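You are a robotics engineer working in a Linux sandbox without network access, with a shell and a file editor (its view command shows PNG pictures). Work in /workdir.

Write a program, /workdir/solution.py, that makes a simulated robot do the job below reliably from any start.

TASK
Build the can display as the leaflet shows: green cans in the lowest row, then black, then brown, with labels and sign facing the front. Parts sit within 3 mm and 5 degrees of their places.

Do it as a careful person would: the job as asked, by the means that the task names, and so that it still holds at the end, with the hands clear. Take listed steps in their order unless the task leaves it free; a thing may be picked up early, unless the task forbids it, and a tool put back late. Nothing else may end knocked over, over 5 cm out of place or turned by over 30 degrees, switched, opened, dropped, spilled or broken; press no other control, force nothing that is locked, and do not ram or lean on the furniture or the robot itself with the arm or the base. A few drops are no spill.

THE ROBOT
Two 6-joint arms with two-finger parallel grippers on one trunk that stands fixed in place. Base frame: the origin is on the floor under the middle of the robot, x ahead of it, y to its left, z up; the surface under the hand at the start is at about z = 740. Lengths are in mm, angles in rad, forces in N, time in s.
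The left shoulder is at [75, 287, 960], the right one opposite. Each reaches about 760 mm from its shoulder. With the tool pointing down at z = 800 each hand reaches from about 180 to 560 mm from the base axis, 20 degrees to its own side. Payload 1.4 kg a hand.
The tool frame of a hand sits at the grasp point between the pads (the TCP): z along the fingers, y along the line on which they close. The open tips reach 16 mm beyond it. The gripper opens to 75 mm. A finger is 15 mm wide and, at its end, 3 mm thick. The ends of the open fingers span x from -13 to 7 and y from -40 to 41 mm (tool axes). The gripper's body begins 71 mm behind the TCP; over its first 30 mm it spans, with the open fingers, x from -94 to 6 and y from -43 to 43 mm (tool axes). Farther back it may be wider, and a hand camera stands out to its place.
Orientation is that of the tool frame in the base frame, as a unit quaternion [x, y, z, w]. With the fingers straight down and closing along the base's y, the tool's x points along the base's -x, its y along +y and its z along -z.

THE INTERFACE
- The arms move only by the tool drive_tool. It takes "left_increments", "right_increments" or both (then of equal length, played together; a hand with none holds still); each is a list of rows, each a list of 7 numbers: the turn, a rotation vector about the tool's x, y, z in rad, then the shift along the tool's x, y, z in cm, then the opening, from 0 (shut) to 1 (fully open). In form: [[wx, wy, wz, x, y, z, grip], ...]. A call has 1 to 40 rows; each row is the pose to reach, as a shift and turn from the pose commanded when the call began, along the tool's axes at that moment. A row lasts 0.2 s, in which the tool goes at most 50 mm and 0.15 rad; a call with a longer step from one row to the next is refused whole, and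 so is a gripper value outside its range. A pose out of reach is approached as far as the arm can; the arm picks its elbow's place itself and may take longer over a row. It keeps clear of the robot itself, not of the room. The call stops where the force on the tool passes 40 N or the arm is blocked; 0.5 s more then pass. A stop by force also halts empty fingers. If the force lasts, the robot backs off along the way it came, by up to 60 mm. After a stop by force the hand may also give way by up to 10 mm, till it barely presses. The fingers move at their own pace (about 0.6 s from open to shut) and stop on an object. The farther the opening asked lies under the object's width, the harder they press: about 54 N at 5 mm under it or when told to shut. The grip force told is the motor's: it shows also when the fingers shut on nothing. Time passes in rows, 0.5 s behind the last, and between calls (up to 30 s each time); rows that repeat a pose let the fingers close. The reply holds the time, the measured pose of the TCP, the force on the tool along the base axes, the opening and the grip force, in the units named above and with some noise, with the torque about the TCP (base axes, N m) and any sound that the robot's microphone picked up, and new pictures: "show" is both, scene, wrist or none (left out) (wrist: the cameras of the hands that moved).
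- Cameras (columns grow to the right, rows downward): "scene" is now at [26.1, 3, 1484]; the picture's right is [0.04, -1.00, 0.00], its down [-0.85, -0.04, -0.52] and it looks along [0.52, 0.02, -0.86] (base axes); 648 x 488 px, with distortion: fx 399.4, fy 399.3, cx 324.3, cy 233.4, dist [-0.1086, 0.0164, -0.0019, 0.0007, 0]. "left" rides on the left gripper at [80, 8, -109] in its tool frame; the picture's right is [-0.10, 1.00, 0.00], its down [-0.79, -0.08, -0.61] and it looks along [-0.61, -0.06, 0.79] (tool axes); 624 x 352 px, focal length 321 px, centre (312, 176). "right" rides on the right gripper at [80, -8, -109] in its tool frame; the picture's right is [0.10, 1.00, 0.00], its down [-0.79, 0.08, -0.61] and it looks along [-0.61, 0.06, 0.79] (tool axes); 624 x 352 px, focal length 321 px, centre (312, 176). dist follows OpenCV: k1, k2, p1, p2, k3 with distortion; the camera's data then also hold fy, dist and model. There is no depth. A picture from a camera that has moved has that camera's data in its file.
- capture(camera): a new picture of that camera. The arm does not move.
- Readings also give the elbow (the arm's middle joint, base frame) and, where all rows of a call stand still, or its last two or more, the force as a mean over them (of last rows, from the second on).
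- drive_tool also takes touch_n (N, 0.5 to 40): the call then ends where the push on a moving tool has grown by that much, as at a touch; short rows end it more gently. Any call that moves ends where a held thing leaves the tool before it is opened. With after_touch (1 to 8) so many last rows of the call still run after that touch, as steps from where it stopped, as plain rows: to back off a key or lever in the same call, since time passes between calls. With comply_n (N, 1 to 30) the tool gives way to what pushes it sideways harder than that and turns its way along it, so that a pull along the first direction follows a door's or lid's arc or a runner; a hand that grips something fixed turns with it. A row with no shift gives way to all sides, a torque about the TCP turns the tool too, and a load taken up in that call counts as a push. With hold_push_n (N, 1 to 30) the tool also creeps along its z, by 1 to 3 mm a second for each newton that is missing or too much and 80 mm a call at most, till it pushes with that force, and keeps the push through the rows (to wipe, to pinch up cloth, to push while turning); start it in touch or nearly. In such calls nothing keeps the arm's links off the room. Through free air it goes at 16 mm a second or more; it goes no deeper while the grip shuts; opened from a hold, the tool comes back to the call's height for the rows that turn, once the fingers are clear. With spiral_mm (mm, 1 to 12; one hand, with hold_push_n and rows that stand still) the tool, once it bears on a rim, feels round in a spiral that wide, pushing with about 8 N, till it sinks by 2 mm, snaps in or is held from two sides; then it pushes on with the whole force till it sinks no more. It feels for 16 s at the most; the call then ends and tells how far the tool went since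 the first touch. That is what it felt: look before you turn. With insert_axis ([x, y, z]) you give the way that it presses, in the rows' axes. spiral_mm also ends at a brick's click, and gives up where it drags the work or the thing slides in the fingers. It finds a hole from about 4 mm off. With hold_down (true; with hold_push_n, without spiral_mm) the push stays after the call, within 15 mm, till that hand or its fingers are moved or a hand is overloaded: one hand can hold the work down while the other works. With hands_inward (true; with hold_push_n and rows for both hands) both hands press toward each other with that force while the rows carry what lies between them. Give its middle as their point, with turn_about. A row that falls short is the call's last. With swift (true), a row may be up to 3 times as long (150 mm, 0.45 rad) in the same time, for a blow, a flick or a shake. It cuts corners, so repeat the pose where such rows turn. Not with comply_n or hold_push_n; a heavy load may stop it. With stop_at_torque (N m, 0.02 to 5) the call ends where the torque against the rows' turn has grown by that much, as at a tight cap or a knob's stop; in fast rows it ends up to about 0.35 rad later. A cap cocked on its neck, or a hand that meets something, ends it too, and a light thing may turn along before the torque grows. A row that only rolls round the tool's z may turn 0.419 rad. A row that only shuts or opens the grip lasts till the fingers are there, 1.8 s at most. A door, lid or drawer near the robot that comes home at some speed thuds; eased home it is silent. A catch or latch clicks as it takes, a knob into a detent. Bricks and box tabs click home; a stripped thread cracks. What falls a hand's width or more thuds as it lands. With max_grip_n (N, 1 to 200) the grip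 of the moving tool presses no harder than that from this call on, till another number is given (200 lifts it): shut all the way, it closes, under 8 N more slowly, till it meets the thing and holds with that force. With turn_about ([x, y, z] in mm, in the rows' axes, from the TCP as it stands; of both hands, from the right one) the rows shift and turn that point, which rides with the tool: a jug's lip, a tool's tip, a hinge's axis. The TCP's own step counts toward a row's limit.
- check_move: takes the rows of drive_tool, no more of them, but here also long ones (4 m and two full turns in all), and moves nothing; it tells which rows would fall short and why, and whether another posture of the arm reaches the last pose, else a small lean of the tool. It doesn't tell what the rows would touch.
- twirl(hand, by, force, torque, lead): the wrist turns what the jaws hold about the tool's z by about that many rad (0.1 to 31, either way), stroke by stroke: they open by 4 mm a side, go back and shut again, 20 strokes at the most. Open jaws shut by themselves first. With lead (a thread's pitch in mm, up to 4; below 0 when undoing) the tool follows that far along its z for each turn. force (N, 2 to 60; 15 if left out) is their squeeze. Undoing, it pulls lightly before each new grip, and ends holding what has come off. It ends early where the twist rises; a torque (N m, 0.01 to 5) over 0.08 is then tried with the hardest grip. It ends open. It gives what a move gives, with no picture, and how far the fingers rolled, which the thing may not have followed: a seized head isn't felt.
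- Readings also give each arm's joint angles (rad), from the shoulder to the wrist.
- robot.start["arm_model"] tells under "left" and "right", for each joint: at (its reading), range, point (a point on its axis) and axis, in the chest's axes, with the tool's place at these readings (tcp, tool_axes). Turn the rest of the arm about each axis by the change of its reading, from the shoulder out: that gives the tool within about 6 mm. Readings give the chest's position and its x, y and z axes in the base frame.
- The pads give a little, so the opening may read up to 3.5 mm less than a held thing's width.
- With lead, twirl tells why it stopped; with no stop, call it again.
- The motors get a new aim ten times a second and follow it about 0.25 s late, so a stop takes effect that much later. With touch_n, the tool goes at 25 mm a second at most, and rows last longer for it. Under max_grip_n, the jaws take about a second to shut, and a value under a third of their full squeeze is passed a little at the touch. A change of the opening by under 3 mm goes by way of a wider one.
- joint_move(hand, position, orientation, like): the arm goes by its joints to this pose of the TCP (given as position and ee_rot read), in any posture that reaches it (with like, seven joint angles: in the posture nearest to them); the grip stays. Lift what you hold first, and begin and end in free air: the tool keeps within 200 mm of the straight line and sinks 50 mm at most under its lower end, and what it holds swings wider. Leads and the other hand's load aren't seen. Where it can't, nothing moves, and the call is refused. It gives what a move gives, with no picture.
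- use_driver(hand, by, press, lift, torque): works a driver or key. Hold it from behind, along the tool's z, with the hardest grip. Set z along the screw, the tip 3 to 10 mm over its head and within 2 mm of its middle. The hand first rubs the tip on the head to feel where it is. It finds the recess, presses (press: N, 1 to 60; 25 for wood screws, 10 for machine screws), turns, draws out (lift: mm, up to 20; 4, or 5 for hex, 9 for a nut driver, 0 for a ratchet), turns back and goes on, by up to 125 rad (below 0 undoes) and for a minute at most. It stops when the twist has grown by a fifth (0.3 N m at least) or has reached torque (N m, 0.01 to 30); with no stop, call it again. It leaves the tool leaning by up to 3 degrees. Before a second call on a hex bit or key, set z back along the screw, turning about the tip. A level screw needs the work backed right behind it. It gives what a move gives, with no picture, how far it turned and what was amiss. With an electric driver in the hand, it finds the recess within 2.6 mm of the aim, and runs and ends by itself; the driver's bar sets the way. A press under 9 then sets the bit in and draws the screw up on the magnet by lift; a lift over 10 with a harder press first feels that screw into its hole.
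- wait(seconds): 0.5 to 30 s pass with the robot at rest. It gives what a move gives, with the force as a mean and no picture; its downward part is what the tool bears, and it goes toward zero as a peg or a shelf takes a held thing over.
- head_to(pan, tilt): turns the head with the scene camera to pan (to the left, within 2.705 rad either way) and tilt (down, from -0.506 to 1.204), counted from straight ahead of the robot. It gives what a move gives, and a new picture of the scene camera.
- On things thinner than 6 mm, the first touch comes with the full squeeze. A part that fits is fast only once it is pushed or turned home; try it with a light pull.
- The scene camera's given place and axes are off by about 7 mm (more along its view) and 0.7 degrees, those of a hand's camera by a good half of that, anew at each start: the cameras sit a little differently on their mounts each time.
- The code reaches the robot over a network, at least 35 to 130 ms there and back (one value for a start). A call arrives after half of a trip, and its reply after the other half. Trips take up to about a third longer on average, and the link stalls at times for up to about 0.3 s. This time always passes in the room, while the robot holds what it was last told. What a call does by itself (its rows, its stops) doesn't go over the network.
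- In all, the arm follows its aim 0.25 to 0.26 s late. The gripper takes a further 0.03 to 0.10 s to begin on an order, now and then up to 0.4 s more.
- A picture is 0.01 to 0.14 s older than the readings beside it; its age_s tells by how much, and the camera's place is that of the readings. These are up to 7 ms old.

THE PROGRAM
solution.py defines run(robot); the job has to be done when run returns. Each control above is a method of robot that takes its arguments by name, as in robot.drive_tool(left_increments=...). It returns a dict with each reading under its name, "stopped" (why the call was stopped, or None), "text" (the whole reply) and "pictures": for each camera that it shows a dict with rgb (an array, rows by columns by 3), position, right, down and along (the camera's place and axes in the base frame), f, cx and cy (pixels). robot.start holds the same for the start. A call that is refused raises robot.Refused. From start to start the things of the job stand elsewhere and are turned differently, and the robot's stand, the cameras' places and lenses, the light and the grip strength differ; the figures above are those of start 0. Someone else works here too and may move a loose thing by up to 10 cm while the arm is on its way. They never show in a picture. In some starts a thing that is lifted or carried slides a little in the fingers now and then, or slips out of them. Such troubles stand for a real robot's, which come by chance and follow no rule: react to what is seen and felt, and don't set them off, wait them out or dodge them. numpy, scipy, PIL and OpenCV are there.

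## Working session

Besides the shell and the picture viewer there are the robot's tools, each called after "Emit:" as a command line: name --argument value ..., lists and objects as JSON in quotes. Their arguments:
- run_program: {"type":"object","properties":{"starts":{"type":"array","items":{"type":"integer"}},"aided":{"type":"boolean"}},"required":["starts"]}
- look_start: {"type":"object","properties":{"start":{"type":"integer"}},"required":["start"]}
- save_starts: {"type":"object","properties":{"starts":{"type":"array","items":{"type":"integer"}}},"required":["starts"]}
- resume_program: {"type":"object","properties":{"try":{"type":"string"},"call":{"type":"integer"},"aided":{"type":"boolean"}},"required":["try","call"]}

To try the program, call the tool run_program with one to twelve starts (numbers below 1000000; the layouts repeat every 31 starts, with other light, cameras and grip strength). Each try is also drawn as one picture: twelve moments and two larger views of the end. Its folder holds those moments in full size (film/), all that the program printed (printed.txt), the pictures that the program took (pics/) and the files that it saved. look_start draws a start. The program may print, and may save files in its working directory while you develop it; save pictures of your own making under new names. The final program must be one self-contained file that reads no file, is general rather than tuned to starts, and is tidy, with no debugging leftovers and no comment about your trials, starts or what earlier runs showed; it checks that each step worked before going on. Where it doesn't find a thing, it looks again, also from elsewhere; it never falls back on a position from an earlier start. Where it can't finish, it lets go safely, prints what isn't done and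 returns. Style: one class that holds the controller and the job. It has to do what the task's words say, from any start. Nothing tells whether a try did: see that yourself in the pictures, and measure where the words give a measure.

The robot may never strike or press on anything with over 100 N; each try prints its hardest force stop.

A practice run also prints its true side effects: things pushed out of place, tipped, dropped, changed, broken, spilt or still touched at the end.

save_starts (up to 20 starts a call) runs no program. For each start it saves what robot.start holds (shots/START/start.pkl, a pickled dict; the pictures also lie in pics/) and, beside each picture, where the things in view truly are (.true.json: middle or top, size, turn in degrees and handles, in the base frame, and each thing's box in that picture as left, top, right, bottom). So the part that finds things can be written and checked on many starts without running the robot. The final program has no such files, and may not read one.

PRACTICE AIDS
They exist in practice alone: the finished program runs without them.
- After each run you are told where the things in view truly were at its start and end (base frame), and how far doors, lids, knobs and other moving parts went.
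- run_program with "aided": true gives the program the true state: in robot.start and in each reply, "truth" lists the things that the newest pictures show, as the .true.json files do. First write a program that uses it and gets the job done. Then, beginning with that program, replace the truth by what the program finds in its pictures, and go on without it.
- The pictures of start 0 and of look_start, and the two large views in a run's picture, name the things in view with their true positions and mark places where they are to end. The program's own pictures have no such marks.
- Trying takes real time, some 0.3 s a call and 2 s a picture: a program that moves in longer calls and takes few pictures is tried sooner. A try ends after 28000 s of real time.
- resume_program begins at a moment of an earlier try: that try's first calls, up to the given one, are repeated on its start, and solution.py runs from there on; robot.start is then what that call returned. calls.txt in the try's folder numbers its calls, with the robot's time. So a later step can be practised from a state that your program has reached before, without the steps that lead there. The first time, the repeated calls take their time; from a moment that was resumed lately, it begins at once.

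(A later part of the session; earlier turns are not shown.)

```bash
cd /workdir; cat src/e_est.py
```

```text
# ------------------------------------------------------------------ the robot at work

STOCK = {'base': 1, 'long row': 2, 'short row': 1, 'side': 2, 'sign': 1, 'can': 8}
REST_FLOOR = TABLE + 8
FREE = 1e4
SURE_OF_FRONT, GOOD_PLAN, ATTEMPTS, TRIES = 0.12, 12.0, 14, 12
BASE_SPOT, FACING = (366.0, 0.0), -np.pi / 2
BASE_DRAG, BASE_GYRATION = 6.5, 105.0
UNSEEN_ROOM = [((150, -900, 0), (1000, 900, TABLE + 185)), ((620, -900, 0), (1000, 900, 1200)),
               ((-300, 465, 0), (1000, 900, 2000))]
# Per arm: the place of its root; zero, flex, sag and play of its joints; its camera's mount; the remainder.
ARM_DOUBT = np.array([spread(18, 1.0), [0.03, 0.03, 0.04, 0.08, 0.06, 0.06], [0.15] * 3 + [0.4] * 3,
                      [0.002] * 3 + [0.02] * 3, [0.003] * 6, spread((3, 3, 4.5), 0.3), spread(0.7, 0.17)])
JOINT_DRIFT = np.array([0.02, 0.02, 0.03, 0.1, 0.07, 0.07])
JOLT = np.array([[0.2], [0.15], [0.3], [0.1], [0.5], [0], [3]])
ROOT, ERRORS, MOUNT, SLACK = 0, slice(1, 5), 5, 6


class DisplayBuilder:
    """Keeps a picture of the world, moves the arms in it and builds the display."""

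    def __init__(self, robot):
        self.robot = robot
        self.random = np.random.default_rng(0)
        self.state, self.covariance = np.zeros(0), np.zeros((0, 0))
        self.head = Record(name='scene', slot=self.allot(spread((6, 6, 9), 0.6)))
        self.left, self.right = self.hands = [self.make_hand(name) for name in ('left', 'right')]
        self.parts, self.base, self.backdrop = [], None, None
        self.setbacks, self.shyness = 0, 0.0
        self.room = Record(parent=None, pose=shift(), slot=self.allot(np.zeros(6)), front=175.0, left=450.0,
                           rest=[], solids=solids_of(UNSEEN_ROOM, shift()))
        self.places = make_places()
        self.take_readings(robot.start)

    def make_hand(self, name):
        start = self.robot.start
        arm = arm_geometry(start, name)
        joints = np.array(start[name + '_joint angles'])[JOINTS]
        tool = shift(*arm.root) @ link_frames(arm, joints)[6]
        view = make_view(start['pictures'][name])
        mask_own_hand(view, inverse(tool) @ view.told, FULL_OPENING)
        return Record(name=name, arm=arm, slot=self.allot(ARM_DOUBT.ravel()), joints=joints, aim=joints, command=tool,
                      mount=inverse(tool) @ view.told, field=Record(mask=view.mask, focal=view.focal, centre=view.centre),
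                      grip=FULL_OPENING, lag=np.zeros(6),
                      way=np.full(6, STILL), lags=FRICTION_LAG.copy(), side=1 if name == 'left' else -1, held=None)

    # ---- what is believed about arms, cameras and parts

    def allot(self, doubt):
        first = len(self.state)
        self.state = np.concatenate([self.state, np.zeros(len(doubt))])
        self.covariance = np.pad(self.covariance, (0, len(doubt)))
        self.covariance[first:, first:] = np.diag(np.square(doubt))
        return np.arange(first, len(self.state))

    def errors(self, hand):
        return self.state[hand.slot].reshape(-1, 6)

    def true_joints(self, hand):
        terms = error_terms(hand.arm, hand.joints, hand.joints - hand.aim)
        return hand.joints + (terms * self.errors(hand)[ERRORS]).sum(axis=0)

    def root(self, hand):
        return shift(*hand.arm.root) @ nudge(self.errors(hand)[ROOT])

    def links(self, hand, joints):
        frames = self.root(hand) @ link_frames(hand.arm, joints)
        frames[..., 6, :, :] = frames[..., 6, :, :] @ nudge(self.errors(hand)[SLACK])
        return frames

    def frame(self, thing):
        """The true pose of a hand, a view or a part, and its nudge per change of the state."""
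        rates = np.zeros((6, len(self.state)))
        if thing is None:
            return shift(), rates
        if hasattr(thing, 'arm'):
            frames = self.links(thing, self.true_joints(thing))
            tool = frames[6]
            axes, pivots = joint_axes(thing.arm, frames)
            twists = np.c_[np.cross(axes, tool[:3, 3] - pivots) @ tool[:3, :3], axes @ tool[:3, :3]].T
            terms = error_terms(thing.arm, thing.joints, thing.joints - thing.aim)
            rates[:, thing.slot] = np.hstack([adjoint(inverse(tool) @ self.root(thing)),
                                              *(twists * term for term in terms), np.zeros((6, 6)), np.eye(6)])
            return tool, rates
        local = thing.pose @ nudge(self.state[thing.slot])
        outer, rates = self.frame(thing.parent)
        rates = adjoint(inverse(local)) @ rates
        rates[:, thing.slot] += np.eye(6)
        return outer @ local, rates

    def where(self, thing):
        return self.frame(thing)[0]

    def relation(self, viewer, thing):
        """The pose of a thing as seen from another, and its nudge per change of the state."""
        (a, a_rates), (b, b_rates) = self.frame(viewer), self.frame(thing)
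        seen = inverse(a) @ b
        return seen, b_rates - adjoint(inverse(seen)) @ a_rates

    def doubt(self, viewer, thing):
        rates = self.relation(viewer, thing)[1]
        return rates @ self.covariance @ rates.T

    def fuse(self, viewer, thing, seen, information):
        """Takes in a measured pose of a thing: one iterated Kalman update."""
        total = np.zeros(len(self.state))
        for _ in range(3):
            expected, rates = self.relation(viewer, thing)
            cross = self.covariance @ rates.T
            gain = cross @ np.linalg.solve(np.eye(6) + information @ rates @ cross, information)
            step = gain @ (offset(expected, seen) + rates @ total) - total
            self.state, total = self.state + step, total + step
        self.covariance = self.covariance - gain @ cross.T
        self.covariance = (self.covariance + self.covariance.T) / 2
        for part in self.parts:
            part.pose = part.pose @ nudge(self.state[part.slot])
            self.state[part.slot] = 0

    def pin(self, viewer, thing, seen, doubt):
        self.fuse(viewer, thing, seen, np.diag(1 / np.square(doubt)))

    def loosen(self, part, doubt):
        self.covariance[part.slot, part.slot] += np.square(doubt)

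    def restate(self, slot, rates):
        """Lets these numbers of the state stand for this mix of the old ones."""
        self.covariance[slot] = rates @ self.covariance
        self.covariance[:, slot] = self.covariance @ rates.T

    def attach(self, part, parent):
        """Makes a part ride with a hand or another part, or with nothing."""
        part.pose, rates = self.relation(parent, part)
        part.parent = parent
        self.restate(part.slot, rates)

    def put(self, part, parent, t, doubt):
        """Forgets where a part was and takes it to be at t."""
        part.parent, part.pose = parent, t
        self.restate(part.slot, np.zeros((6, len(self.state))))
        self.loosen(part, doubt)

    def turn_belief(self, part, angle):
        """Turns what is believed of a part about its own upright axis."""
        part.pose = part.pose @ spin(Z, angle)
        self.restate(part.slot, adjoint(spin(Z, -angle)) @ np.eye(len(self.state))[part.slot])

    def take_readings(self, reply):
        for hand in self.hands:
            joints = np.array(reply[hand.name + '_joint angles'])[JOINTS]
            if reply.get('stopped'):
                hand.command = shift(*hand.arm.root) @ link_frames(hand.arm, joints)[6]
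                hand.aim = joints
            kept, slack = np.exp(-norm(joints - hand.joints) / 0.6), hand.slot[-6:]
            self.state[slack] *= kept
            self.restate(slack, kept * np.eye(len(self.state))[slack])
            self.covariance[slack, slack] += (1 - kept ** 2) * ARM_DOUBT[SLACK] ** 2
            swing = np.minimum(np.abs(joints - hand.aim - hand.lag), 0.05)
            self.covariance[hand.slot[6:12], hand.slot[6:12]] += (JOINT_DRIFT * swing) ** 2
            hand.joints, hand.lag, hand.opening = joints, joints - hand.aim, reply[hand.name + '_grip_width']

    def of_kind(self, *kinds):
        return [part for part in self.parts if part.shape.kind in kinds]

    def known(self, *kinds):
        return [part for part in self.of_kind(*kinds) if not part.lost]

    def solids(self, parts):
        return [solid for part in parts for solid in solids_of(part.shape.boxes, self.where(part), part.shape.round)]

    def in_room(self, solids):
        t = self.where(self.room)
        return [(t @ middle, half, is_round) for middle, half, is_round in solids]

    def balls(self, hand):
        return arm_balls(self.links(hand, self.true_joints(hand)), hand.opening)

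    # ---- seeing

    def picture(self, camera):
        """A new view from the head or a hand."""
        view = make_view(self.robot.capture(camera=camera.name)['pictures'][camera.name])
        if camera is self.head:
            view.parent, view.pose, view.slot = None, view.told, camera.slot
            return view
        view.parent, view.pose, view.slot = camera, camera.mount, camera.slot.reshape(-1, 6)[MOUNT]
        if camera.opening > FULL_OPENING - 3 and np.trace(self.doubt(camera, view)[:3, :3]) > 0.5:
            self.match_fingers(view, camera)
        mask_own_hand(view, self.relation(camera, view)[0], camera.opening)
        view.maps.clear()
        return view

    def match_fingers(self, view, hand):
        """Finds how the camera really sits on the hand, from the fingers in its picture."""
        expected = self.relation(view, hand)[0]
        edges = finger_edges(hand.opening)
        edges = edges[project(view, apply(expected, edges[:, 0]))[:, 1] < 255]
        fit = match(view, edges, expected, self.doubt(view, hand), self.random)
        if fit.share > 0.5 and fit.lead > 0.05:
            self.take_fit(view, hand, fit)

    def take_fit(self, view, thing, fit):
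        """Takes in a fit. A hand sees the panel that it holds on edge, which tells nothing of its slip."""
        floor = np.diag(spread(0.1 + norm(fit.pose[:3, 3]) / 1500, 0.1) ** 2)
        if view.parent is not None and thing is view.parent.held and thing.shape.pale:
            floor += np.diag(spread((20, 0, 20), (0, 20, 0)) ** 2)
        self.fuse(view, thing, fit.seen, fit.information @ inverse(np.eye(6) + floor @ fit.information))

    def unhidden(self, view, camera, points, part=None):
        """Which points of the room this view shows. The part that they lie on hides none of them."""
        shown = in_picture(view, apply(inverse(camera), points))
        if shown.any():
            eye, rest = camera[:3, 3], points[shown]
            if not hasattr(view, 'solids'):
                view.solids = [(other, self.solids([other])) for other in self.parts if not other.lost]
                view.balls = [self.balls(hand) for hand in self.hands if hand is not view.parent]
            solids = self.in_room(self.room.rest) + [solid for other, own in view.solids if other is not part for solid in own]
            hidden = behind_solids(eye, rest, solids, -0.3)
            for centres, radii in view.balls:
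                hidden |= behind_balls(eye, rest, centres, radii + 5)
            shown[shown] = ~hidden
        return shown

    def visible_edges(self, view, camera, shape, t, part=None):
        eye = apply(inverse(t), camera[:3, 3])
        edges = facing_edges(shape, eye)
        edges = edges[self.unhidden(view, camera, apply(t, edges[:, 0]), part)]
        if shape.round:
            return edges
        return edges[~behind_solids(eye, edges[:, 0], solids_of(shape.boxes[:3] if shape.pegs else shape.boxes, shift()), -0.6)]

    def fit_part(self, view, part, leeway=0.0):
        """The fit of a part in a view, or None if too little of it is in sight."""
        camera, t = self.where(view), self.where(part)
        edges = self.visible_edges(view, camera, part.shape, t, part)
        if len(edges) < 25:
            return None
        doubt = self.doubt(view, part) + np.diag(spread(0.3, 0.1) ** 2 + leeway ** 2)
        fit = match(view, edges, inverse(camera) @ t, doubt, self.random)
        moved = norm(project(view, apply(fit.pose, edges[:, 0])) - project(view, apply(inverse(camera) @ t, edges[:, 0])))
        if moved.mean() > 6:
            edges = self.visible_edges(view, t @ inverse(fit.pose), part.shape, t, part)
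            if len(edges) < 25:
                return None
            again = refine(view, edges, inverse(camera) @ t, doubt, fit.pose)
            vars(fit).update(vars(again))
        fit.count = len(edges)
        fit.good = fit.share > 0.5 and fit.lead > 0.06 and fit.surprise < 30
        return fit

    def look(self, camera):
        """Takes a picture and brings every part in it up to date. Gives the view."""
        view = self.picture(camera)
        view.seen = []
        self.match_all(view)
        self.match_each(view)
        if len(view.odd) > len(view.seen):
            self.loosen(camera, spread(2, 0.2) if camera is self.head else (ARM_DOUBT * JOLT).ravel())
            self.match_all(view)
            self.match_each(view)
        for part, share in view.odd:
            if part.parent is None:
                leeway = self.standing_doubt(part.shape, 6, 2.5)
                fit = self.fit_part(view, part, leeway)
                if fit and fit.good and fit.share > max(0.62, min(share + 0.15, 0.75)):
                    self.loosen(part, leeway)
                    self.take_fit(view, part, fit)
                    view.seen.append(part.number)
        view.missed = [part.number for part, share in view.odd if share < 0.35 and part.number not in view.seen]
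        for number in view.missed:
            self.parts[number].misses += 1
        for number in view.seen:
            self.parts[number].misses = 0
            self.read_print(view, self.parts[number])
        return view

    def match_all(self, view):
        """Where the camera's pose is in doubt, finds it from all standing parts at once."""
        parts = [part for part in self.parts if not part.lost and (part.parent is None or part.place)]
        if not parts or np.trace(self.doubt(view, parts[0])[:3, :3]) < 25:
            return
        camera, anchor = self.where(view), self.where(parts[0])
        edges = []
        for part in parts:
            t = self.where(part)
            own, t = self.visible_edges(view, camera, part.shape, t, part), inverse(anchor) @ t
            edges.append(own @ t[:3, :3].T + np.outer(np.eye(5)[0], t[:3, 3]))
        edges = np.vstack(edges)
        if len(edges) > 60:
            fit = match(view, edges, inverse(camera) @ anchor, self.doubt(view, parts[0]), self.random)
            if fit.share > 0.2 and fit.lead > 0.03:
                middle = shift(*edges[:, 0].mean(axis=0))
                rough = adjoint(middle) * spread(3, 0.8)
                self.fuse(view, parts[0], fit.seen, fit.information @ inverse(np.eye(6) + rough @ rough.T @ fit.information))

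    def match_each(self, view):
        """Fits the parts one by one, the best shown first. Those in sight that do not fit are odd."""
        eye = self.where(view)
        waiting = [(len(self.visible_edges(view, eye, part.shape, self.where(part), part)), part.number)
                   for part in self.parts if not part.lost and part.number not in view.seen]
        waiting = [self.parts[i] for count, i in sorted(waiting, reverse=True) if count >= 25]
        for _ in range(2):
            before, view.odd = len(view.seen), []
            for part in waiting:
                fit = self.fit_part(view, part)
                if fit and fit.good:
                    self.take_fit(view, part, fit)
                    view.seen.append(part.number)
                elif fit:
                    view.odd.append((part, fit.share))
            waiting = [part for part in waiting if part.number not in view.seen]
            if len(view.seen) == before:
                break

    def read_print(self, view, part):
        """Learns from what is printed on a part which way it faces."""
        camera, t = self.where(view), self.where(part)
        scale = view.focal[0] / norm(t[:3, 3] - camera[:3, 3])

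        def sample(points, normals, least=0.2):
            points, normals = apply(t, points), normals @ t[:3, :3].T
            facing = (unit(camera[:3, 3] - points) * normals).sum(axis=-1)
            shown = self.unhidden(view, camera, points.reshape(-1, 3), part).reshape(facing.shape)
            colours = np.maximum(colours_at(view, project(view, apply(inverse(camera), points))), 0) + 8
            return colours, shown * np.maximum(facing - least, 0)

        if part.shape.round:
            colours, weights = sample(26.2 * LABEL_NORMALS + LABEL_HEIGHTS[:, None, None] * EZ, LABEL_NORMALS)
            if weights.sum() > 100:
                self.read_label(part, colours, weights, np.sqrt(weights.sum()) * scale / 20)
        elif part.shape.marks is not None and part.front < 2 * SURE_OF_FRONT:
            for sign in (1, -1):
                colours, weights = sample(part.shape.marks * (sign, sign, 1), -sign * EY,
                                          max(0.2, 1.3 / scale / part.shape.print_size))
                greenness = np.log(colours[:, 1] / colours[:, 0]) - part.shape.plain
                part.front += sign * scale * np.mean(weights * np.clip(greenness / 0.1, -1, 1.5))
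            if part.front < 0:
                self.turn_belief(part, np.pi)
                part.front *= -1

    def read_label(self, part, colours, weights, worth):
        scores = max((label_match(colours, weights, colour) for colour in ROW_COLOURS), key=np.max)
        turn, lead = lead_of(scores)
        worth *= np.clip(lead / 0.2, 0.2, 1)
        part.tones.append((*label_tones(colours, weights, turn), worth))
        part.label = 0.6 * part.label + worth * scores
        turn, part.front = lead_of(part.label)
        part.label = np.roll(part.label, -turn)
        self.turn_belief(part, turn * RAD)

    def colour_of(self, can):
        """The three greenest cans are the green ones, and the two brownest of the rest the brown."""
        def tone(part, which):
            tones = np.array(part.tones + [(-0.1, -0.5, 0.01)])
            return np.average(tones[:, which], weights=tones[:, 2])

        cans = sorted(self.of_kind('can'), key=lambda part: -tone(part, 0))
        cans[3:] = sorted(cans[3:], key=lambda part: -tone(part, 1))
        return ('green', 'green', 'green', 'brown', 'brown', 'black', 'black', 'black')[
            [part.number for part in cans].index(can.number)]

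    def search(self, view, shape, floor, low, high, most, part=None):
        """Fits of a shape, upright on this floor, in places that no other part takes. The best come first."""
        camera = self.where(view)
        taken = self.solids([other for other in self.parts if other is not part and not other.lost])
        doubt = np.diag(spread((3, 3, 5), (0.5, 0.5, 2)) ** 2)
        fits = []
        for t, merit in candidates(view, camera, shape, floor, low, high, 6 + 2 * most):
            edges = self.visible_edges(view, camera, shape, t, part)
            if len(edges) >= (30 if shape.round else 60) and np.mean(distances(apply(t, shape.hull), taken) < 0) < 0.1:
                fits.append(match(view, edges, inverse(camera) @ t, doubt, self.random))
                fits[-1].place, fits[-1].merit = t, merit
        return sorted((fit for fit in fits if fit.share > 0.4), key=lambda fit: -fit.merit - 0.3 * fit.share)

    def relief(self, part):
        """For each cell of FLOOR_PLAN, about the height at which a part would come to lie."""
        heights = FLOOR_PLAN[..., Z]
        rest = [(shift(z=-6) @ t, *more) for t, *more in self.in_room(self.room.rest)]
        for t, half, is_round in rest + self.solids([other for other in self.known(*STOCK) if other is not part]):
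            under = distances(FLOOR_PLAN + (t[Z, 3] - TABLE) * EZ, [(t, half, is_round)]) < 0
            heights = np.maximum(heights, under * (t[Z, 3] + np.abs(t[Z, :3]) @ half))
        return heights

    def fallen_poses(self, views, part, near, reach):
        """The poses in which a part may have come to lie near another pose, the best shown first."""
        shape, heights, middle = part.shape, self.relief(part), apply(near, part.shape.middle)
        cameras = [self.where(view) for view in views]

        def maps_for(mm):
            for view, camera in zip(views, cameras):
                blur = mm * view.focal[0] / norm(middle - camera[:3, 3])
                old = edge_maps(self.backdrop, view.mask, blur).clip(0) if view.parent is None else 0
                yield edge_maps(view.image, view.mask, blur) - 0.6 * old

        def settle(t, far, step):
            moves = np.array([*product(*[np.arange(-far, far + 1, step)] * 2, [0])]) + self.random.uniform(-0.5, 0.5, 3) * step
            hull = apply(t, shape.hull[::3])
            moves[:, Z] = (heights[cells_of(hull + moves[:, None])] - hull[:, Z]).max(axis=1)
            merits = sum(merits_of(view, own, shape, inverse(camera) @ t, moves @ camera[:3, :3])
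                         for view, own, camera in zip(views, maps, cameras))
            return Record(merit=merits.max(), pose=shift(*moves[merits.argmax()]) @ t)

        def ranked(trials):
            return sorted(trials, key=lambda trial: -trial.merit)

        grid = 5 if shape.round else 8
        maps = list(maps_for(0.6 * grid))
        poses = flat(*middle[:2], yaw_of(near)) @ tumbles(shape, self.random) @ shift(*-shape.middle)
        trials = ranked(settle(t, reach, grid) for t in [near, *poses])[:24]
        maps = list(maps_for(2.5))
        for degrees in (4.5, 2.3):
            turns = [about(shape.middle, nudge(self.random.normal(0, spread(0, degrees * (i > 0))))) for i in range(13)]
            trials = ranked(ranked(settle(trial.pose @ turn, 8, 2.7) for turn in turns)[0] for trial in trials)
        return [trial.pose for trial in trials]

    def find_fallen(self, overhead, close, part, near):
        """Looks in two views at once for a part that has fallen near a pose. Tells whether it was found."""
        doubt, best = adjoint(shift(*part.shape.middle)) * spread(4, 3), (0, None)
        for t in self.fallen_poses([overhead, close], part, near, 50)[:8]:
            self.put(part, None, t, np.zeros(6))
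            self.covariance[np.ix_(part.slot, part.slot)] = doubt @ doubt.T
            fits = [self.fit_part(view, part) for view in (close, overhead)]
            if fits[0] and fits[0].share > 0.53 and fits[0].count > 45:
                best = max(best, (fits[0].share + (fits[1].share if fits[1] else 0.45), t), key=lambda entry: entry[0])
        if best[1] is None:
            return False
        self.put(part, None, best[1], np.zeros(6))
        self.covariance[np.ix_(part.slot, part.slot)] = doubt @ doubt.T
        for view in (close, overhead):
            fit = self.fit_part(view, part)
            if fit and fit.share > 0.53:
                self.take_fit(view, part, fit)
        return True

    def discover(self, view):
        """Adds the parts that this view shows and that were not known yet, or were lost."""
        for kind, count in STOCK.items():
            shape, wanted = SHAPES[kind], count - len(self.known(kind))
            floor = REST_FLOOR if shape.pale else TABLE
            for fit in self.search(view, shape, floor, (180, -620), (800, 620), wanted) if wanted else []:
                overlap = np.mean(distances(apply(fit.place, shape.hull), self.solids(self.known(*STOCK))) < 2)
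                if len(self.known(kind)) < count and overlap < 0.1:
                    if len(self.of_kind(kind)) < count:
                        self.parts.append(Record(number=len(self.parts), shape=shape, slot=self.allot(np.zeros(6)),
                                                 lost=True, place=None))
                    part = next(part for part in self.of_kind(kind) if part.lost)
                    vars(part).update(lost=False, misses=0, front=0.0, tones=[], label=np.zeros(360))
                    self.put(part, None, fit.place, self.standing_doubt(shape, 30, 5))
                    self.take_fit(view, part, fit)
        vars(view).pop('solids', None)

    @staticmethod
    def standing_doubt(shape, mm, degrees):
        lean = {'side': (1.5, 0.1), 'sign': (3.0, 0.1)}.get(shape.kind, (0.03, 0.03))
        return spread((mm, mm, 0.2), (*lean, degrees))
```

```bash
cd /workdir; cat src/f_move.py; cat dev/harness.py dev/mk.sh
```

```text
    # ---- moving an arm

    def joints_for(self, hand, tools):
        """The true joint angles for these poses of the tool, and how far (rad) they keep from the limits."""
        errors = self.errors(hand)
        joints, elbow = solve_arm(hand.arm, inverse(self.root(hand)) @ tools @ inverse(nudge(errors[SLACK])))
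        return joints, np.minimum(self.leeway(hand, joints), elbow - LEAST_BEND)

    def leeway(self, hand, joints):
        read = joints - (error_terms(hand.arm, joints, 0.0) * self.errors(hand)[ERRORS]).sum(axis=-2)
        return np.minimum(read - hand.arm.limits[:, 0], hand.arm.limits[:, 1] - read).min(axis=-1) - 0.05

    def load_lag(self, hand, joints, wrench=None):
        """How far the joints give way under what the hand holds and under a force and moment on it."""
        frames, load = link_frames(hand.arm, joints), np.zeros_like(joints)
        if wrench is not None:
            load += torques(hand.arm, frames, 6, NONE, wrench[..., None, :3])
            load += (joint_axes(hand.arm, frames)[0] * wrench[..., None, 3:]).sum(axis=-1)
        if hand.held is not None:
            shape = hand.held.shape
            load += torques(hand.arm, frames, 6, apply(hand.held.pose, shape.middle), -9.81 * shape.kg * EZ)
        return load / STIFFNESS

    def aims_for(self, hand, path, wrench=None):
        """The commands under which the joints truly take this path, against friction and load.

        A joint is led by its friction while it moves. Till then it is left in the middle of its dead band.
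        """
        give = self.load_lag(hand, path, wrench)
        last, hand.way, ways = self.true_joints(hand), np.full(6, STILL), []
        for joints in path - give + self.load_lag(hand, path):
            moves = np.abs(joints - last) > 0.002
            hand.way, last = np.where(moves, joints > last, hand.way), np.where(moves, joints, last)
            ways.append(hand.way)
        lag, read = np.vstack([hand.lags, hand.lags.mean(axis=0)])[np.array(ways), range(6)] + give, path
        for _ in range(2):
            read = path - (error_terms(hand.arm, read, lag) * self.errors(hand)[ERRORS]).sum(axis=-2)
        return read - lag

    def drive(self, hand, aims, grips=None):
        """Plays joint commands as rows of drive_tool."""
        def tool_at(joints):
            return shift(*hand.arm.root) @ link_frames(hand.arm, joints)[6]

        rows, last, grip = [], hand.aim, hand.grip
        for aim, next_grip in zip(aims, grips or [hand.grip] * len(aims)):
            aim = np.clip(aim, hand.arm.limits[:, 0] + 0.005, hand.arm.limits[:, 1] - 0.005)
            step = offset(tool_at(last), tool_at(aim))
            count = int(max(norm(step[:3]) / 47, norm(step[3:]) / 0.142)) + 1
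            rows += [(last + (aim - last) * (i + 1) / count, grip if i + 1 < count else next_grip) for i in range(count)]
            last, grip = aim, next_grip
        for first in range(0, len(rows), 40):
            chunk, increments = rows[first:first + 40], []
            for aim, grip in chunk:
                step = offset(hand.command, tool_at(aim))
                increments.append([float(value) for value in (*step[3:], *step[:3] / 10, grip / FULL_OPENING)])
            reply = self.robot.drive_tool(**{hand.name + '_increments': increments})
            hand.aim, hand.grip = chunk[-1]
            hand.command = tool_at(hand.aim)
            self.take_readings(reply)
            if reply.get('stopped'):
                raise RuntimeError(f"the {hand.name} arm stopped: {reply['stopped']}")
            if 'out of reach' in reply['text']:
                self.shyness += 6
                self.regain_command(hand, reply)
                raise RuntimeError(f'the {hand.name} arm fell short')

    def regain_command(self, hand, reply):
        """After a row that fell short the commanded pose is unknown, so a known one is set by joint_move."""
        hand.aim, hand.command = hand.joints, shift(*hand.arm.root) @ link_frames(hand.arm, hand.joints)[6]
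        for away in (0, 10, 25):
            tool = shift(away, 0, away) @ hand.command
            try:
                moved = self.robot.joint_move(hand=hand.name, position=tool[:3, 3].tolist(),
                                              orientation=Rotation.from_matrix(tool[:3, :3]).as_quat().tolist(),
                                              like=list(reply[hand.name + '_joint angles']))
            except self.robot.Refused:
                continue
            hand.aim, hand.command = solve_arm(hand.arm, shift(*-hand.arm.root) @ tool)[0], tool
            return self.take_readings(moved)

    def follow(self, hand, path, free=True):
        """Takes the joints along a path, the slow wrist ahead, and lets them come to rest.

        In free air, their lag then tells their friction.
        """
        aims = self.aims_for(hand, np.array(path))
        aims[:-1, 3:] += WRIST_LEAD * np.diff(path, axis=0)[:, 3:]
        moved = np.flatnonzero(hand.way != STILL)
        ways, rest = (hand.way[moved], moved), aims[-1].copy()
        rest[moved] += (hand.lags - hand.lags.mean(axis=0))[ways]
        self.drive(hand, [*aims, *[aims[-1]] * 3, rest])
        if free:
            lag = (hand.joints - aims[-1] - self.load_lag(hand, hand.joints))[moved]
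            surprise = np.clip(lag, FRICTION_LAG[ways] - 0.035, FRICTION_LAG[ways] + 0.035) - hand.lags[ways]
            hand.lags[:, moved] += 0.2 * surprise
            hand.lags[ways] += 0.45 * surprise

    def glide(self, hand, tools, step=8.0, free=True):
        """Takes the tool straight from pose to pose, so many mm in a row."""
        way = [self.where(hand)]
        for tool in tools:
            way += between(way[-1], tool, step, step / 130)
        joints, leeway = self.joints_for(hand, np.array(way[1:]))
        if leeway.min() < -0.25:
            raise RuntimeError(f'the {hand.name} arm cannot reach that far')
        self.follow(hand, joints, free)

    def line_up(self, hand, tool, toe, weights, height=0.0):
        """Brings the tool this high over a pose, so that the shoulder joint alone would lower it through that pose.

        The joints stick and slip, so each correction moves as few of them as will do. Gives the
        joints at the pose, and how far the shoulder joint turns for a mm of descent.
        """
        for attempt in range(9):
            now = self.true_joints(hand)
            tools = self.links(hand, now + np.vstack([np.zeros(6), np.eye(6) / 1000]))[:, 6] @ toe
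            miss, *moved = (weights * offset(tool @ toe, t) for t in tools)
            rates, sink = 1000 * (np.array(moved) - miss).T, np.eye(6)[SHOULDER] / 1000 / (tools[0] - tools[1 + SHOULDER])[Z, 3]
            options = []
            for used in product(*[(1,) if joint == SHOULDER else (0, 1) for joint in range(6)]):
                step = -np.linalg.lstsq(rates * used, miss, rcond=None)[0] * used
                scatter = np.delete(rates, Z, axis=0) * used * SCATTER
                options.append((((miss + rates @ step) ** 2).sum() + (scatter ** 2).sum() + 0.1 * sum(used), step))
            step = min(options, key=lambda option: option[0])[1]
            left = step[SHOULDER] / sink[SHOULDER]
            if abs(left - height) > 4 and attempt < 6:
                path = np.linspace(now, self.joints_for(hand, tool)[0] - height * sink, int(abs(left - height) / 6) + 3)[1:]
            elif np.count_nonzero(step) > 1 and attempt < 8:
                step = np.sign(step) * np.maximum(np.abs(step), 0.0021)
                path = [now + step * (np.arange(6) != SHOULDER)]
            else:
                return now + left * sink, sink
            self.follow(hand, path)

    def press(self, hand, stops, pushes, toe):
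        """Moves slowly from posture to posture, while the point toe of the tool comes to push with these forces."""
        stops, pushes = np.vstack([self.true_joints(hand), stops]), np.vstack([NONE, pushes])
        marks = self.marks(hand, stops)
        rows = np.maximum(norm(np.diff(marks, axis=0)).max(axis=1) / 3.5, norm(np.diff(pushes, axis=0)) / 0.35).astype(int) + 1
        path, forces = (np.vstack([[*np.linspace(a, b, count + 1)[1:], b, b] for a, b, count in zip(ends, ends[1:], rows)])
                        for ends in (stops, -pushes))
        moments = np.cross(self.links(hand, path)[:, 6, :3, :3] @ toe, forces)
        self.drive(hand, self.aims_for(hand, path, np.c_[forces, moments]))

    def set_grip(self, hand, opening):
        """Moves the fingers, after taking the strain out of the joints."""
        if abs(opening - hand.grip) > 0.5:
            self.drive(hand, [hand.joints] * 3, [hand.grip, opening, opening])

    # ---- finding a way

    def obstacles(self, *without):
        """All solids but the table, the parts in a hand and those named."""
        skip = {part.number for part in (*without, *(hand.held for hand in self.hands)) if part is not None}
        trunk = solids_of(TRUNK + np.outer((-1, 1), (self.shyness,) * 3), shift())
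        return self.in_room(self.room.solids + self.room.rest) + trunk + self.solids(
            [part for part in self.parts if part.number not in skip and not part.lost])

    def clearance(self, hand, joints, solids, apart=45.0):
        """How far the arm and what it holds keep from the table, the solids and the other arm."""
        frames = self.links(hand, joints)
        centres, radii = arm_balls(frames, hand.opening)
        if hand.held is not None:
            hull = apply(hand.held.pose, hand.held.shape.hull)
            centres = np.concatenate([centres, apply(frames[:, 6], hull)], axis=1)
            radii = np.concatenate([radii, np.zeros(len(hull))])
        gaps = np.minimum(distances(centres, solids), centres[..., Z] - TABLE)
        other = self.other(hand)
        middles, sizes = self.balls(other)
        middles, sizes = middles[FINGERS - 1::2], sizes[FINGERS - 1::2] + apart + self.shyness
        gaps = np.minimum(gaps, (norm(centres[:, :, None] - middles) - sizes).min(axis=2))
        return (gaps - radii).min(axis=1)

    def other(self, hand):
        return self.left if hand is self.right else self.right

    def route(self, hand, goal, solids):
        """A chain of postures to the goal: short, well clear of everything, and low under a load."""
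        wanted = 24 + min(self.unsureness(hand), 20)
        ends = np.array([self.true_joints(hand), goal])
        tools = self.links(hand, np.linspace(*ends, 4))[:, 6]
        lifts = [shift(-back, 0, up) @ tools for up in (15, 40, 80, 130, 200) for back in (0, up / 2, up)]
        lifted, leeway = self.joints_for(hand, np.vstack(lifts))
        shares = self.random.uniform(-0.1, 1.1, (40, 1))
        strays = ends[0] + shares * (ends[1] - ends[0]) + self.random.normal((0, -0.15, 0, 0, 0, 0), 0.25, (40, 6))
        nodes = np.vstack([lifted[leeway > 0], strays[self.leeway(hand, strays) > 0]])
        nodes = np.vstack([ends, nodes[self.clearance(hand, nodes, solids) > 8]])
        marks, end_gaps = self.marks(hand, nodes), self.clearance(hand, ends, solids)
        lengths = norm(marks[:, None] - marks).max(axis=2) + 100 * np.abs(nodes[:, None] - nodes).max(axis=2)
        high = 1 + np.maximum(marks[:, 0, Z] - TABLE - 100, 0) / (1000 if hand.held is None else 400)
        plain = lengths * (high[:, None] + high) / 2 + 40
        costs, tried = 1.5 * plain, np.zeros(plain.shape, bool)

        def cheapest(table):
            before, chain = dijkstra(table, indices=0, return_predecessors=True)[1], [1]
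            while chain[0] > 0:
                chain.insert(0, before[chain[0]])
            return chain if chain[0] == 0 else []

        for _ in range(600):
            chain = cheapest(costs)
            untried = [(a, b) for a, b in zip(chain, chain[1:]) if not tried[a, b]]
            for a, b in untried:
                joints = np.linspace(nodes[a], nodes[b], int(lengths[a, b] / 16) + 3)
                gaps = self.clearance(hand, joints, solids)
                away = norm(self.marks(hand, joints)[:, None] - marks[:2]).max(axis=2)
                short = np.minimum((end_gaps + away / 4).min(axis=1), wanted) - gaps
                passable = (gaps > np.minimum((end_gaps - 2 + away / 30).min(axis=1), 6)).all()
                costs[a, b] = costs[b, a] = passable * plain[a, b] * (1 + np.mean(np.maximum(short, 0) ** 2) / 10)
                tried[a, b] = tried[b, a] = True
                if not passable:
                    break
            if not untried:
                break
        chain = cheapest(costs * tried)
        if not chain:
            raise RuntimeError(f'no clear way for the {hand.name} arm')
        return nodes[chain]

    def unsureness(self, hand):
        return np.sqrt(np.trace(self.doubt(self.room, hand)[:3, :3]))

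    def marks(self, hand, joints):
        """Three points that ride with the tool, to measure how far apart postures are."""
        return apply(self.links(hand, joints)[:, 6], [(0, 0, 0), (90, 0, -110), (0, 90, 0)])

    def travel(self, hand, tool):
        """Takes the tool to a pose by a clear way, gently at each corner and where the way is tight."""
        solids, path = self.obstacles(), []
        chain = self.route(hand, self.joints_for(hand, tool)[0], solids)
        for a, b in zip(chain, chain[1:]):
            joints = np.linspace(a, b, 25)
            tools = self.links(hand, joints)[:, 6]
            steps = np.array([offset(*pair) for pair in zip(tools, tools[1:])])
            steps = np.maximum(norm(steps[:, :3]), 300 * norm(steps[:, 3:])) + 1e-6
            ramp = np.minimum(np.cumsum(steps), np.cumsum(steps[::-1])[::-1])
            pace = np.clip(self.clearance(hand, joints[1:], solids), 12, 36 if hand.held is None else 30)
            rows = np.append(0, np.cumsum(steps / np.minimum(pace, 6 + 3 * np.sqrt(ramp))))
            shares = np.interp(np.linspace(0, rows[-1], int(rows[-1]) + 2)[1:], rows, np.linspace(0, 1, 25))
            path += [a + (b - a) * share for share in shares]
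        self.follow(hand, path)

    def park(self, hand):
        """Brings a hand out of the head's sight and the other arm's way."""
        tool = shift(240, 360 * hand.side, 1080) @ spin(Z, 0.3 * hand.side) @ spin(Y, -0.6) @ DOWN
        if norm(self.where(hand)[:3, 3] - tool[:3, 3]) > 60:
            self.travel(hand, tool)

    def viewpoints(self, hand, middle, apart=45.0):
        """Free poses of a hand from which its camera looks at a point, and its joints there."""
        heading = np.arctan2(*(middle - hand.arm.root)[1::-1])
        sight = hand.mount[:3, :3] @ unit((0, -0.2, 1))
        tools = np.array([shift(*middle) @ spin(Z, heading + turn * RAD) @ spin(Y, -tilt * RAD) @ DOWN
                          @ shift(*-hand.mount[:3, 3] - far * sight)
                          for turn in range(-100, 101, 20) for tilt in range(-30, 50, 15) for far in (260, 330, 400)])
        joints, leeway = self.joints_for(hand, tools)
        usable = (leeway > 0.05) & (self.clearance(hand, joints, self.obstacles(), apart) > 30 + min(self.unsureness(hand), 25))
        return tools[usable], joints[usable]

    def peek(self, hand, points, normal=None, count=1):
        """Looks at some points through a hand's camera, from where it sees the most of them."""
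        (tools, joints), solids = self.viewpoints(hand, points.mean(axis=0)), self.obstacles()
        merits, (centres, radii) = np.zeros(len(tools)), self.balls(self.other(hand))
        for i, camera in enumerate(tools @ hand.mount):
            eye = camera[:3, 3]
            shown = in_picture(hand.field, apply(inverse(camera), points))
            shown &= ~behind_solids(eye, points, solids, -1) & ~behind_balls(eye, points, centres, radii)
            facing = 1.0 if normal is None else np.maximum(unit(eye - points) @ normal - 0.2, 0)
            merits[i] = np.mean(shown * facing / np.sqrt(norm(eye - points)))
        merits *= self.random.uniform(0.85, 1, len(tools)) / (1 + 0.15 * joints[:, 5] ** 2)
        view = None
        for _ in range(count if merits.any() else 0):
            away = norm(self.marks(hand, joints) - self.marks(hand, hand.joints[None])).max(axis=1)
            best = tools[np.argmax(merits / (1 + away / 1500))]
            self.travel(hand, best)
            view = self.look(hand)
            merits *= np.minimum(norm(tools[:, :3, :3] - best[:3, :3]).max(axis=1), 0.5)
        return view

    def take_post(self, hand, part):
        """Puts a hand where its camera will tell best how a part lies to the base."""
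        t, field = self.where(part), Record(parent=hand, **vars(hand.field))
        others = [other for other in self.known(*STOCK) if other is not part and (other is self.base or other.place)]
        known = inverse(4 * self.doubt(self.base, part) + np.diag(spread(1, 0.5) ** 2))

        def information(camera, thing):
            where = self.where(thing)
            edges = self.visible_edges(field, camera, thing.shape, where, thing)
            _, normals, rates = edge_pixels(field, edges, inverse(camera) @ where)
            rates = np.einsum('ni,nij->nj', normals, rates) @ adjoint(inverse(where) @ t)
            return rates.T @ rates / max(2, len(edges) / 30) * (len(edges) > 30)

        def error(tool):
            own, rest = (inverse(sum(information(tool @ hand.mount, thing) for thing in things) + np.diag(doubt ** -2))
                         for things, doubt in (([part], spread(50, 30)), (others, spread(3, 0.7))))
            return np.diag(inverse(inverse(own + rest) + known)) @ (1, 1, 1, 3000, 8000, 8000)

        tools, joints = self.viewpoints(hand, apply(t, part.shape.middle * (1, 1, 0.5)), 85.0)
        some = self.random.permutation(len(tools))[:50]
        if len(some):
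            self.travel(hand, tools[min(some, key=lambda i: error(tools[i]) * (1 + 0.1 * joints[i, 5] ** 2))])


# ======== dev harness
import zlib, pickle, time, traceback, os
np.set_printoptions(precision=1,suppress=True,linewidth=200)
NAMES={'display base':'base','stepped side':'side','three-well shelf':'long row','two-well shelf':'short row','header sign':'sign'}
T0=time.time(); WALL={}
class Proxy:
    def __init__(s,r,n=0): s.r=r; s.start=r.start; s.Refused=r.Refused; s.n=n; s.t=0; s.truth={}; s.last=None; s.say=lambda *a:0
    def __getattr__(s,k):
        f=getattr(s.r,k)
        def g(**a):
            if time.time()-T0>60*globals().get('LIMIT',75): raise OSError('dev limit')
            t0=time.time(); r=f(**a); WALL[k]=WALL.get(k,0)+time.time()-t0; s.n+=1; s.t=r.get('t',s.t); s.last=r
            if r.get('truth'): s.truth=r['truth']
            odd=[l for l in r['text'].split('\n') if not l.startswith(('t:','left_','right_','chest','head pan','truth','left joints allow','right joints allow')) and l.strip()]
            if odd and k!='capture' and hasattr(s,'say'): s.say('TEXT',' | '.join(odd)[:400])
            return r
        return g
def tparts(T):
    return [(NAMES.get(t['name'],'can'),t) for t in T if t['name'] in NAMES or 'slim' in t['name']]
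def nm(p): return '%s%d'%(p.shape.kind[:4],p.number)
class Dev(DisplayBuilder):
    lv=0; fits=[]
    def say(s,*a): print('[%d %.0fs]'%(s.robot.n,s.robot.t),*a,file=s.logf,flush=True)
    def snap(s):
        d={k:v for k,v in vars(s).items() if k not in('robot','logf','fits','wk','tr')}; pickle.dump(d,open('snap_%d.pkl'%s.robot.n,'wb'))
    def fit_part(s,v,p,*a):
        f=super().fit_part(v,p,*a)
        if f: s.fits.append((p,f))
        return f
    def look(s,c):
        s.fits=[]; d=pickle.dumps({k:v for k,v in vars(s).items() if k not in('robot','logf','fits','wk','tr')}); v=super().look(c)
        p=dict(s.robot.last['pictures'][c.name]); p['rgb']=cv2.imencode('.png',p['rgb'])[1]; pickle.dump((zlib.compress(d,1),c.name,p,s.robot.truth),open('look_%d.pkl'%s.robot.n,'wb'))
        L={p.number:(p,f) for p,f in s.fits}
        held=[h.held for h in s.hands if h.held is not None]
        if globals().get('LOOKS') or v.missed or any(p.number not in v.seen and c is not s.head for p in held): s.say('  look',c.name,len(v.seen),'seen;',*['%s%s%.2f/%.2f/%.0f'%(nm(p),':' if f.good else '*',f.share,f.lead,f.surprise) for p,f in L.values() if not f.good or p in held])
        vars(v).pop('solids',None); im=np.clip(v.image*np.where(v.mask,1,.6)[...,None],0,255).astype(np.uint8)[:,:,::-1]; k=1.5
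        im=cv2.resize(im,None,fx=k,fy=k,interpolation=cv2.INTER_CUBIC); C=s.where(v)
        for p in s.parts:
            if p.lost: continue
            t=s.where(p); e=s.visible_edges(v,C,p.shape,t,p); col=(0,255,0) if p.number in v.seen else (0,0,255) if p.number in v.missed else (255,0,255)
            for u in project(v,apply(inverse(C)@t,e[:,0])): cv2.circle(im,tuple(np.round(((u+.5)*k-.5)*16).astype(int)),11,col,-1,cv2.LINE_AA,4)
        im=im[::-1,::-1].copy() if v.parent is not None else im; cv2.putText(im,str(s.robot.n),(5,25),0,.8,(0,255,255),2)
        cv2.imwrite('v%04d.jpg'%s.robot.n,im,[1,88]); return v
    def truth_of(s,p):
        c=[t for k,t in tparts(s.robot.truth) if k==p.shape.kind]
        if not c: return None
        w=apply(s.where(p),p.shape.boxes.reshape(-1,3)); w=(w.min(0)+w.max(0))/2; t=min(c,key=lambda t:norm(w-t['centre']))
        return t if norm(w-t['centre'])<60 else None
    def tell(s,p):
        t=s.truth_of(p); w=s.where(p)
        return '%s est %s yaw %.1f tilt %.1f'%(nm(p),w[:3,3],yaw_of(w)/RAD,tilt_of(w)/RAD)+('' if t is None else ' TRUE %s %s %s z%s'%(t['centre'],t['yaw'],t['tilt'],t['foot_top_z']))
    def persist(s,step,*a):
        s.snap(); (step==s.fill or step==s.set_base) and s.say('STEP',a[0].name if a else step.__name__); super().persist(step,*a)
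    def free_hands(s):
        s.snap(); super().free_hands()
    def reach_for(s,h,p,g):
        G=GRASPS[p.shape.kind]; s.say(' reach',h.name,s.tell(p),'grasp',g,G.tools[g][:3,3],'tilt %.0f'%(180-tilt_of(G.tools[g])/RAD))
        super().reach_for(h,p,g); v=offset(G.tools[g],s.relation(p,h)[0]); s.say('  shut %.1f off'%h.opening,v[:3],v[3:]/RAD)
    def line_up(s,h,tool,toe,w,height=0.):
        n=s.robot.n; r=super().line_up(h,tool,toe,w,height); v=offset(tool@toe,s.links(h,r[0])[6]@toe)
        if height: s.say('   lined',s.robot.n-n,v[:3],v[3:]/RAD,s.tell(h.held).partition('TRUE')[2])
        return r
    def work_in(s,h,pl,stray):
        s.tr=[]; s.wk=(h,pl); s.pressed=False
        try: r=super().work_in(h,pl,stray)
        finally: s.wk=None
        s.say('  work',r,*s.tr,s.tell(h.held).partition('TRUE')[2]); return r
    wk=None
    def toe(s):
        h,pl=s.wk; w=WAYS_IN[pl.kind]; t=inverse(pl.pose)@s.relation(pl.parent,h.held)[0]
        return '(%.1f %.1f %.1f|%.0f %.0f %.0f)'%(*(apply(t,w.toe)-w.toe),*offset(shift(),t)[3:]/RAD)
    def press(s,*a):
        super().press(*a); s.pressed=True
    def watch(s,h,*c):
        super().watch(h,*c)
        if s.wk and s.pressed: s.tr.append(s.toe())
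    def take_post(s,h,p):
        t=time.process_time(); super().take_post(h,p); s.say('  post',(s.where(h)@h.mount)[:3,3]-s.where(p)[:3,3],'cpu %.1f'%(time.process_time()-t))
    def miss(s,p,pl):
        m=super().miss(p,pl)
        s.say('  miss %s %.1f %.1f %.1f'%(nm(p),*m),*s.off(p,pl)); return m
    def off(s,p,pl,at=np.eye(4)):
        v=offset(at,inverse(pl.pose)@s.relation(pl.parent,p)[0]); return v[:3],v[3:]/RAD,s.tell(p).partition('TRUE')[2]
    def let_go(s,h):
        p=h.held; super().let_go(h); s.say(' let go',s.tell(p))
    def inspect(s):
        s.snap(); s.say('INSPECT'); r=super().inspect(); s.say('INSPECTED',r); return r
    def lay_flat(s,p,w):
        super().lay_flat(p,w)
        if s.dr and globals().get('VERB'): s.say('     ',s.tell(p))
    def shunt(s,p,spot): s.say(' shunt',nm(p),spot[:2,3],'%.0f'%(yaw_of(spot)/RAD)); super().shunt(p,spot)
    def insert(s,h,pl): s.pl=pl; s.snap(); s.say(' insert',pl.name); super().insert(h,pl)
    def drag(s,h,g,way):
        s.snap(); s.say(' drag',len(way),way[-1][:2,3],'%.0f'%(yaw_of(way[-1])/RAD)); s.dr=(s.relation(s.base,h)[0],way); super().drag(h,g,way); s.dr=None; s.say(' dragged',s.tell(s.base))
    dr=None
    def drive(s,h,aims,grips=None):
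        super().drive(h,aims,grips)
        if globals().get('VERB'): s.say('    J',np.round(h.joints,3).tolist(),'aim',np.round(h.aim,3).tolist(),h.command[:3,3],s.robot.last[h.name+'_contact_force'],s.robot.last[h.name+'_moment'])
        if s.dr and grips is None and globals().get('VERB'):
            t=s.where(h)@inverse(s.dr[0]); fr=link_frames(h.arm,h.joints); ax,pv=joint_axes(h.arm,fr); J=np.c_[np.cross(ax,fr[6,:3,3]-pv),ax]
            w=np.linalg.solve(J,(h.joints-h.aim-h.lags[h.way,range(6)])*STIFFNESS)
            s.say('   at',t[:3,3],'yaw %.1f tilt %.1f open %.1f'%(yaw_of(t)/RAD,tilt_of(t)/RAD,h.opening),'F',w[:3],'M',w[3:].round(-1))
    def explore(s):
        super().explore(); s.say('surveyed',len(s.parts),'room %.0f %.0f'%(s.room.front,s.room.left),*['%s:%.2f'%(nm(p),p.front) for p in s.parts if p.front],*[s.colour_of(p) for p in s.of_kind('can')])
_print=print
def start_dev(robot,snap=None):
    global print
    if snap:
        b=Dev.__new__(Dev); vars(b).update(pickle.load(open('/workdir/runs/%s/snap_%d.pkl'%snap,'rb'))); b.robot=Proxy(robot,snap[1])
        vars(b).setdefault('setbacks',0); vars(b).setdefault('shyness',0.)
        for p in b.parts: p.shape=SHAPES[p.shape.kind]
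        for old,new in zip(b.places,make_places()): old.pose=new.pose
    else: b=Dev(Proxy(robot))
    b.logf=open('log.txt','w'); b.robot.say=b.say
    def print(*a,**k):
        if not k: b.say('PRINT',*a); _print('[%d]'%b.robot.n,*a)
        else: _print(*a,**k)
    return b
def run(robot):
    b=start_dev(robot,globals().get('SNAP'))
    try: main(b)
    except Exception: b.say(traceback.format_exc()); _print(traceback.format_exc()[-150:])
    b.snap(); _print('wall %.0f cpu %.0f'%(time.time()-T0,time.process_time()),{k:round(v) for k,v in WALL.items()},'calls',b.robot.n,'t',b.robot.t,'placed',sum(p.part is not None for p in b.places))
def arm_drop(b,row):
    """the next long move with a held part lets go at this row"""
    r=b.robot; f=Proxy.__getattr__(r,'drive_tool')
    def g(**a):
        (k,rows),=a.items(); h=b.left if k[0]=='l' else b.right
        if h.held is None or len(rows)<12: return f(**a)
        del r.drive_tool; n=min(row,len(rows)-1); rows=[x[:6]+[min(1,(h.width+9)/75) if i>=n-2 else x[6]] for i,x in enumerate(rows[:n+1])]
        t=h.command@nudge(np.r_[np.array(rows[-1][3:6])*10,rows[-1][:3]])
        b.take_readings(f(**{k:rows+[rows[-1]]*3+[rows[-1][:6]+[0]]*2})); h.command=t; h.aim=solve_arm(h.arm,shift(*-h.arm.root)@t)[0]; h.opening=0
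        b.say('DROPPED',nm(h.held),b.where(h.held)[:3,3]); raise RuntimeError('dropped')
    r.drive_tool=g
#!/bin/bash
# usage: mk.sh 'python code defining main(b) [and SNAP]'
cd /workdir; { cat src/*.py dev/harness.py; echo "$1"; } > solution.py; python3 -m py_compile solution.py
```

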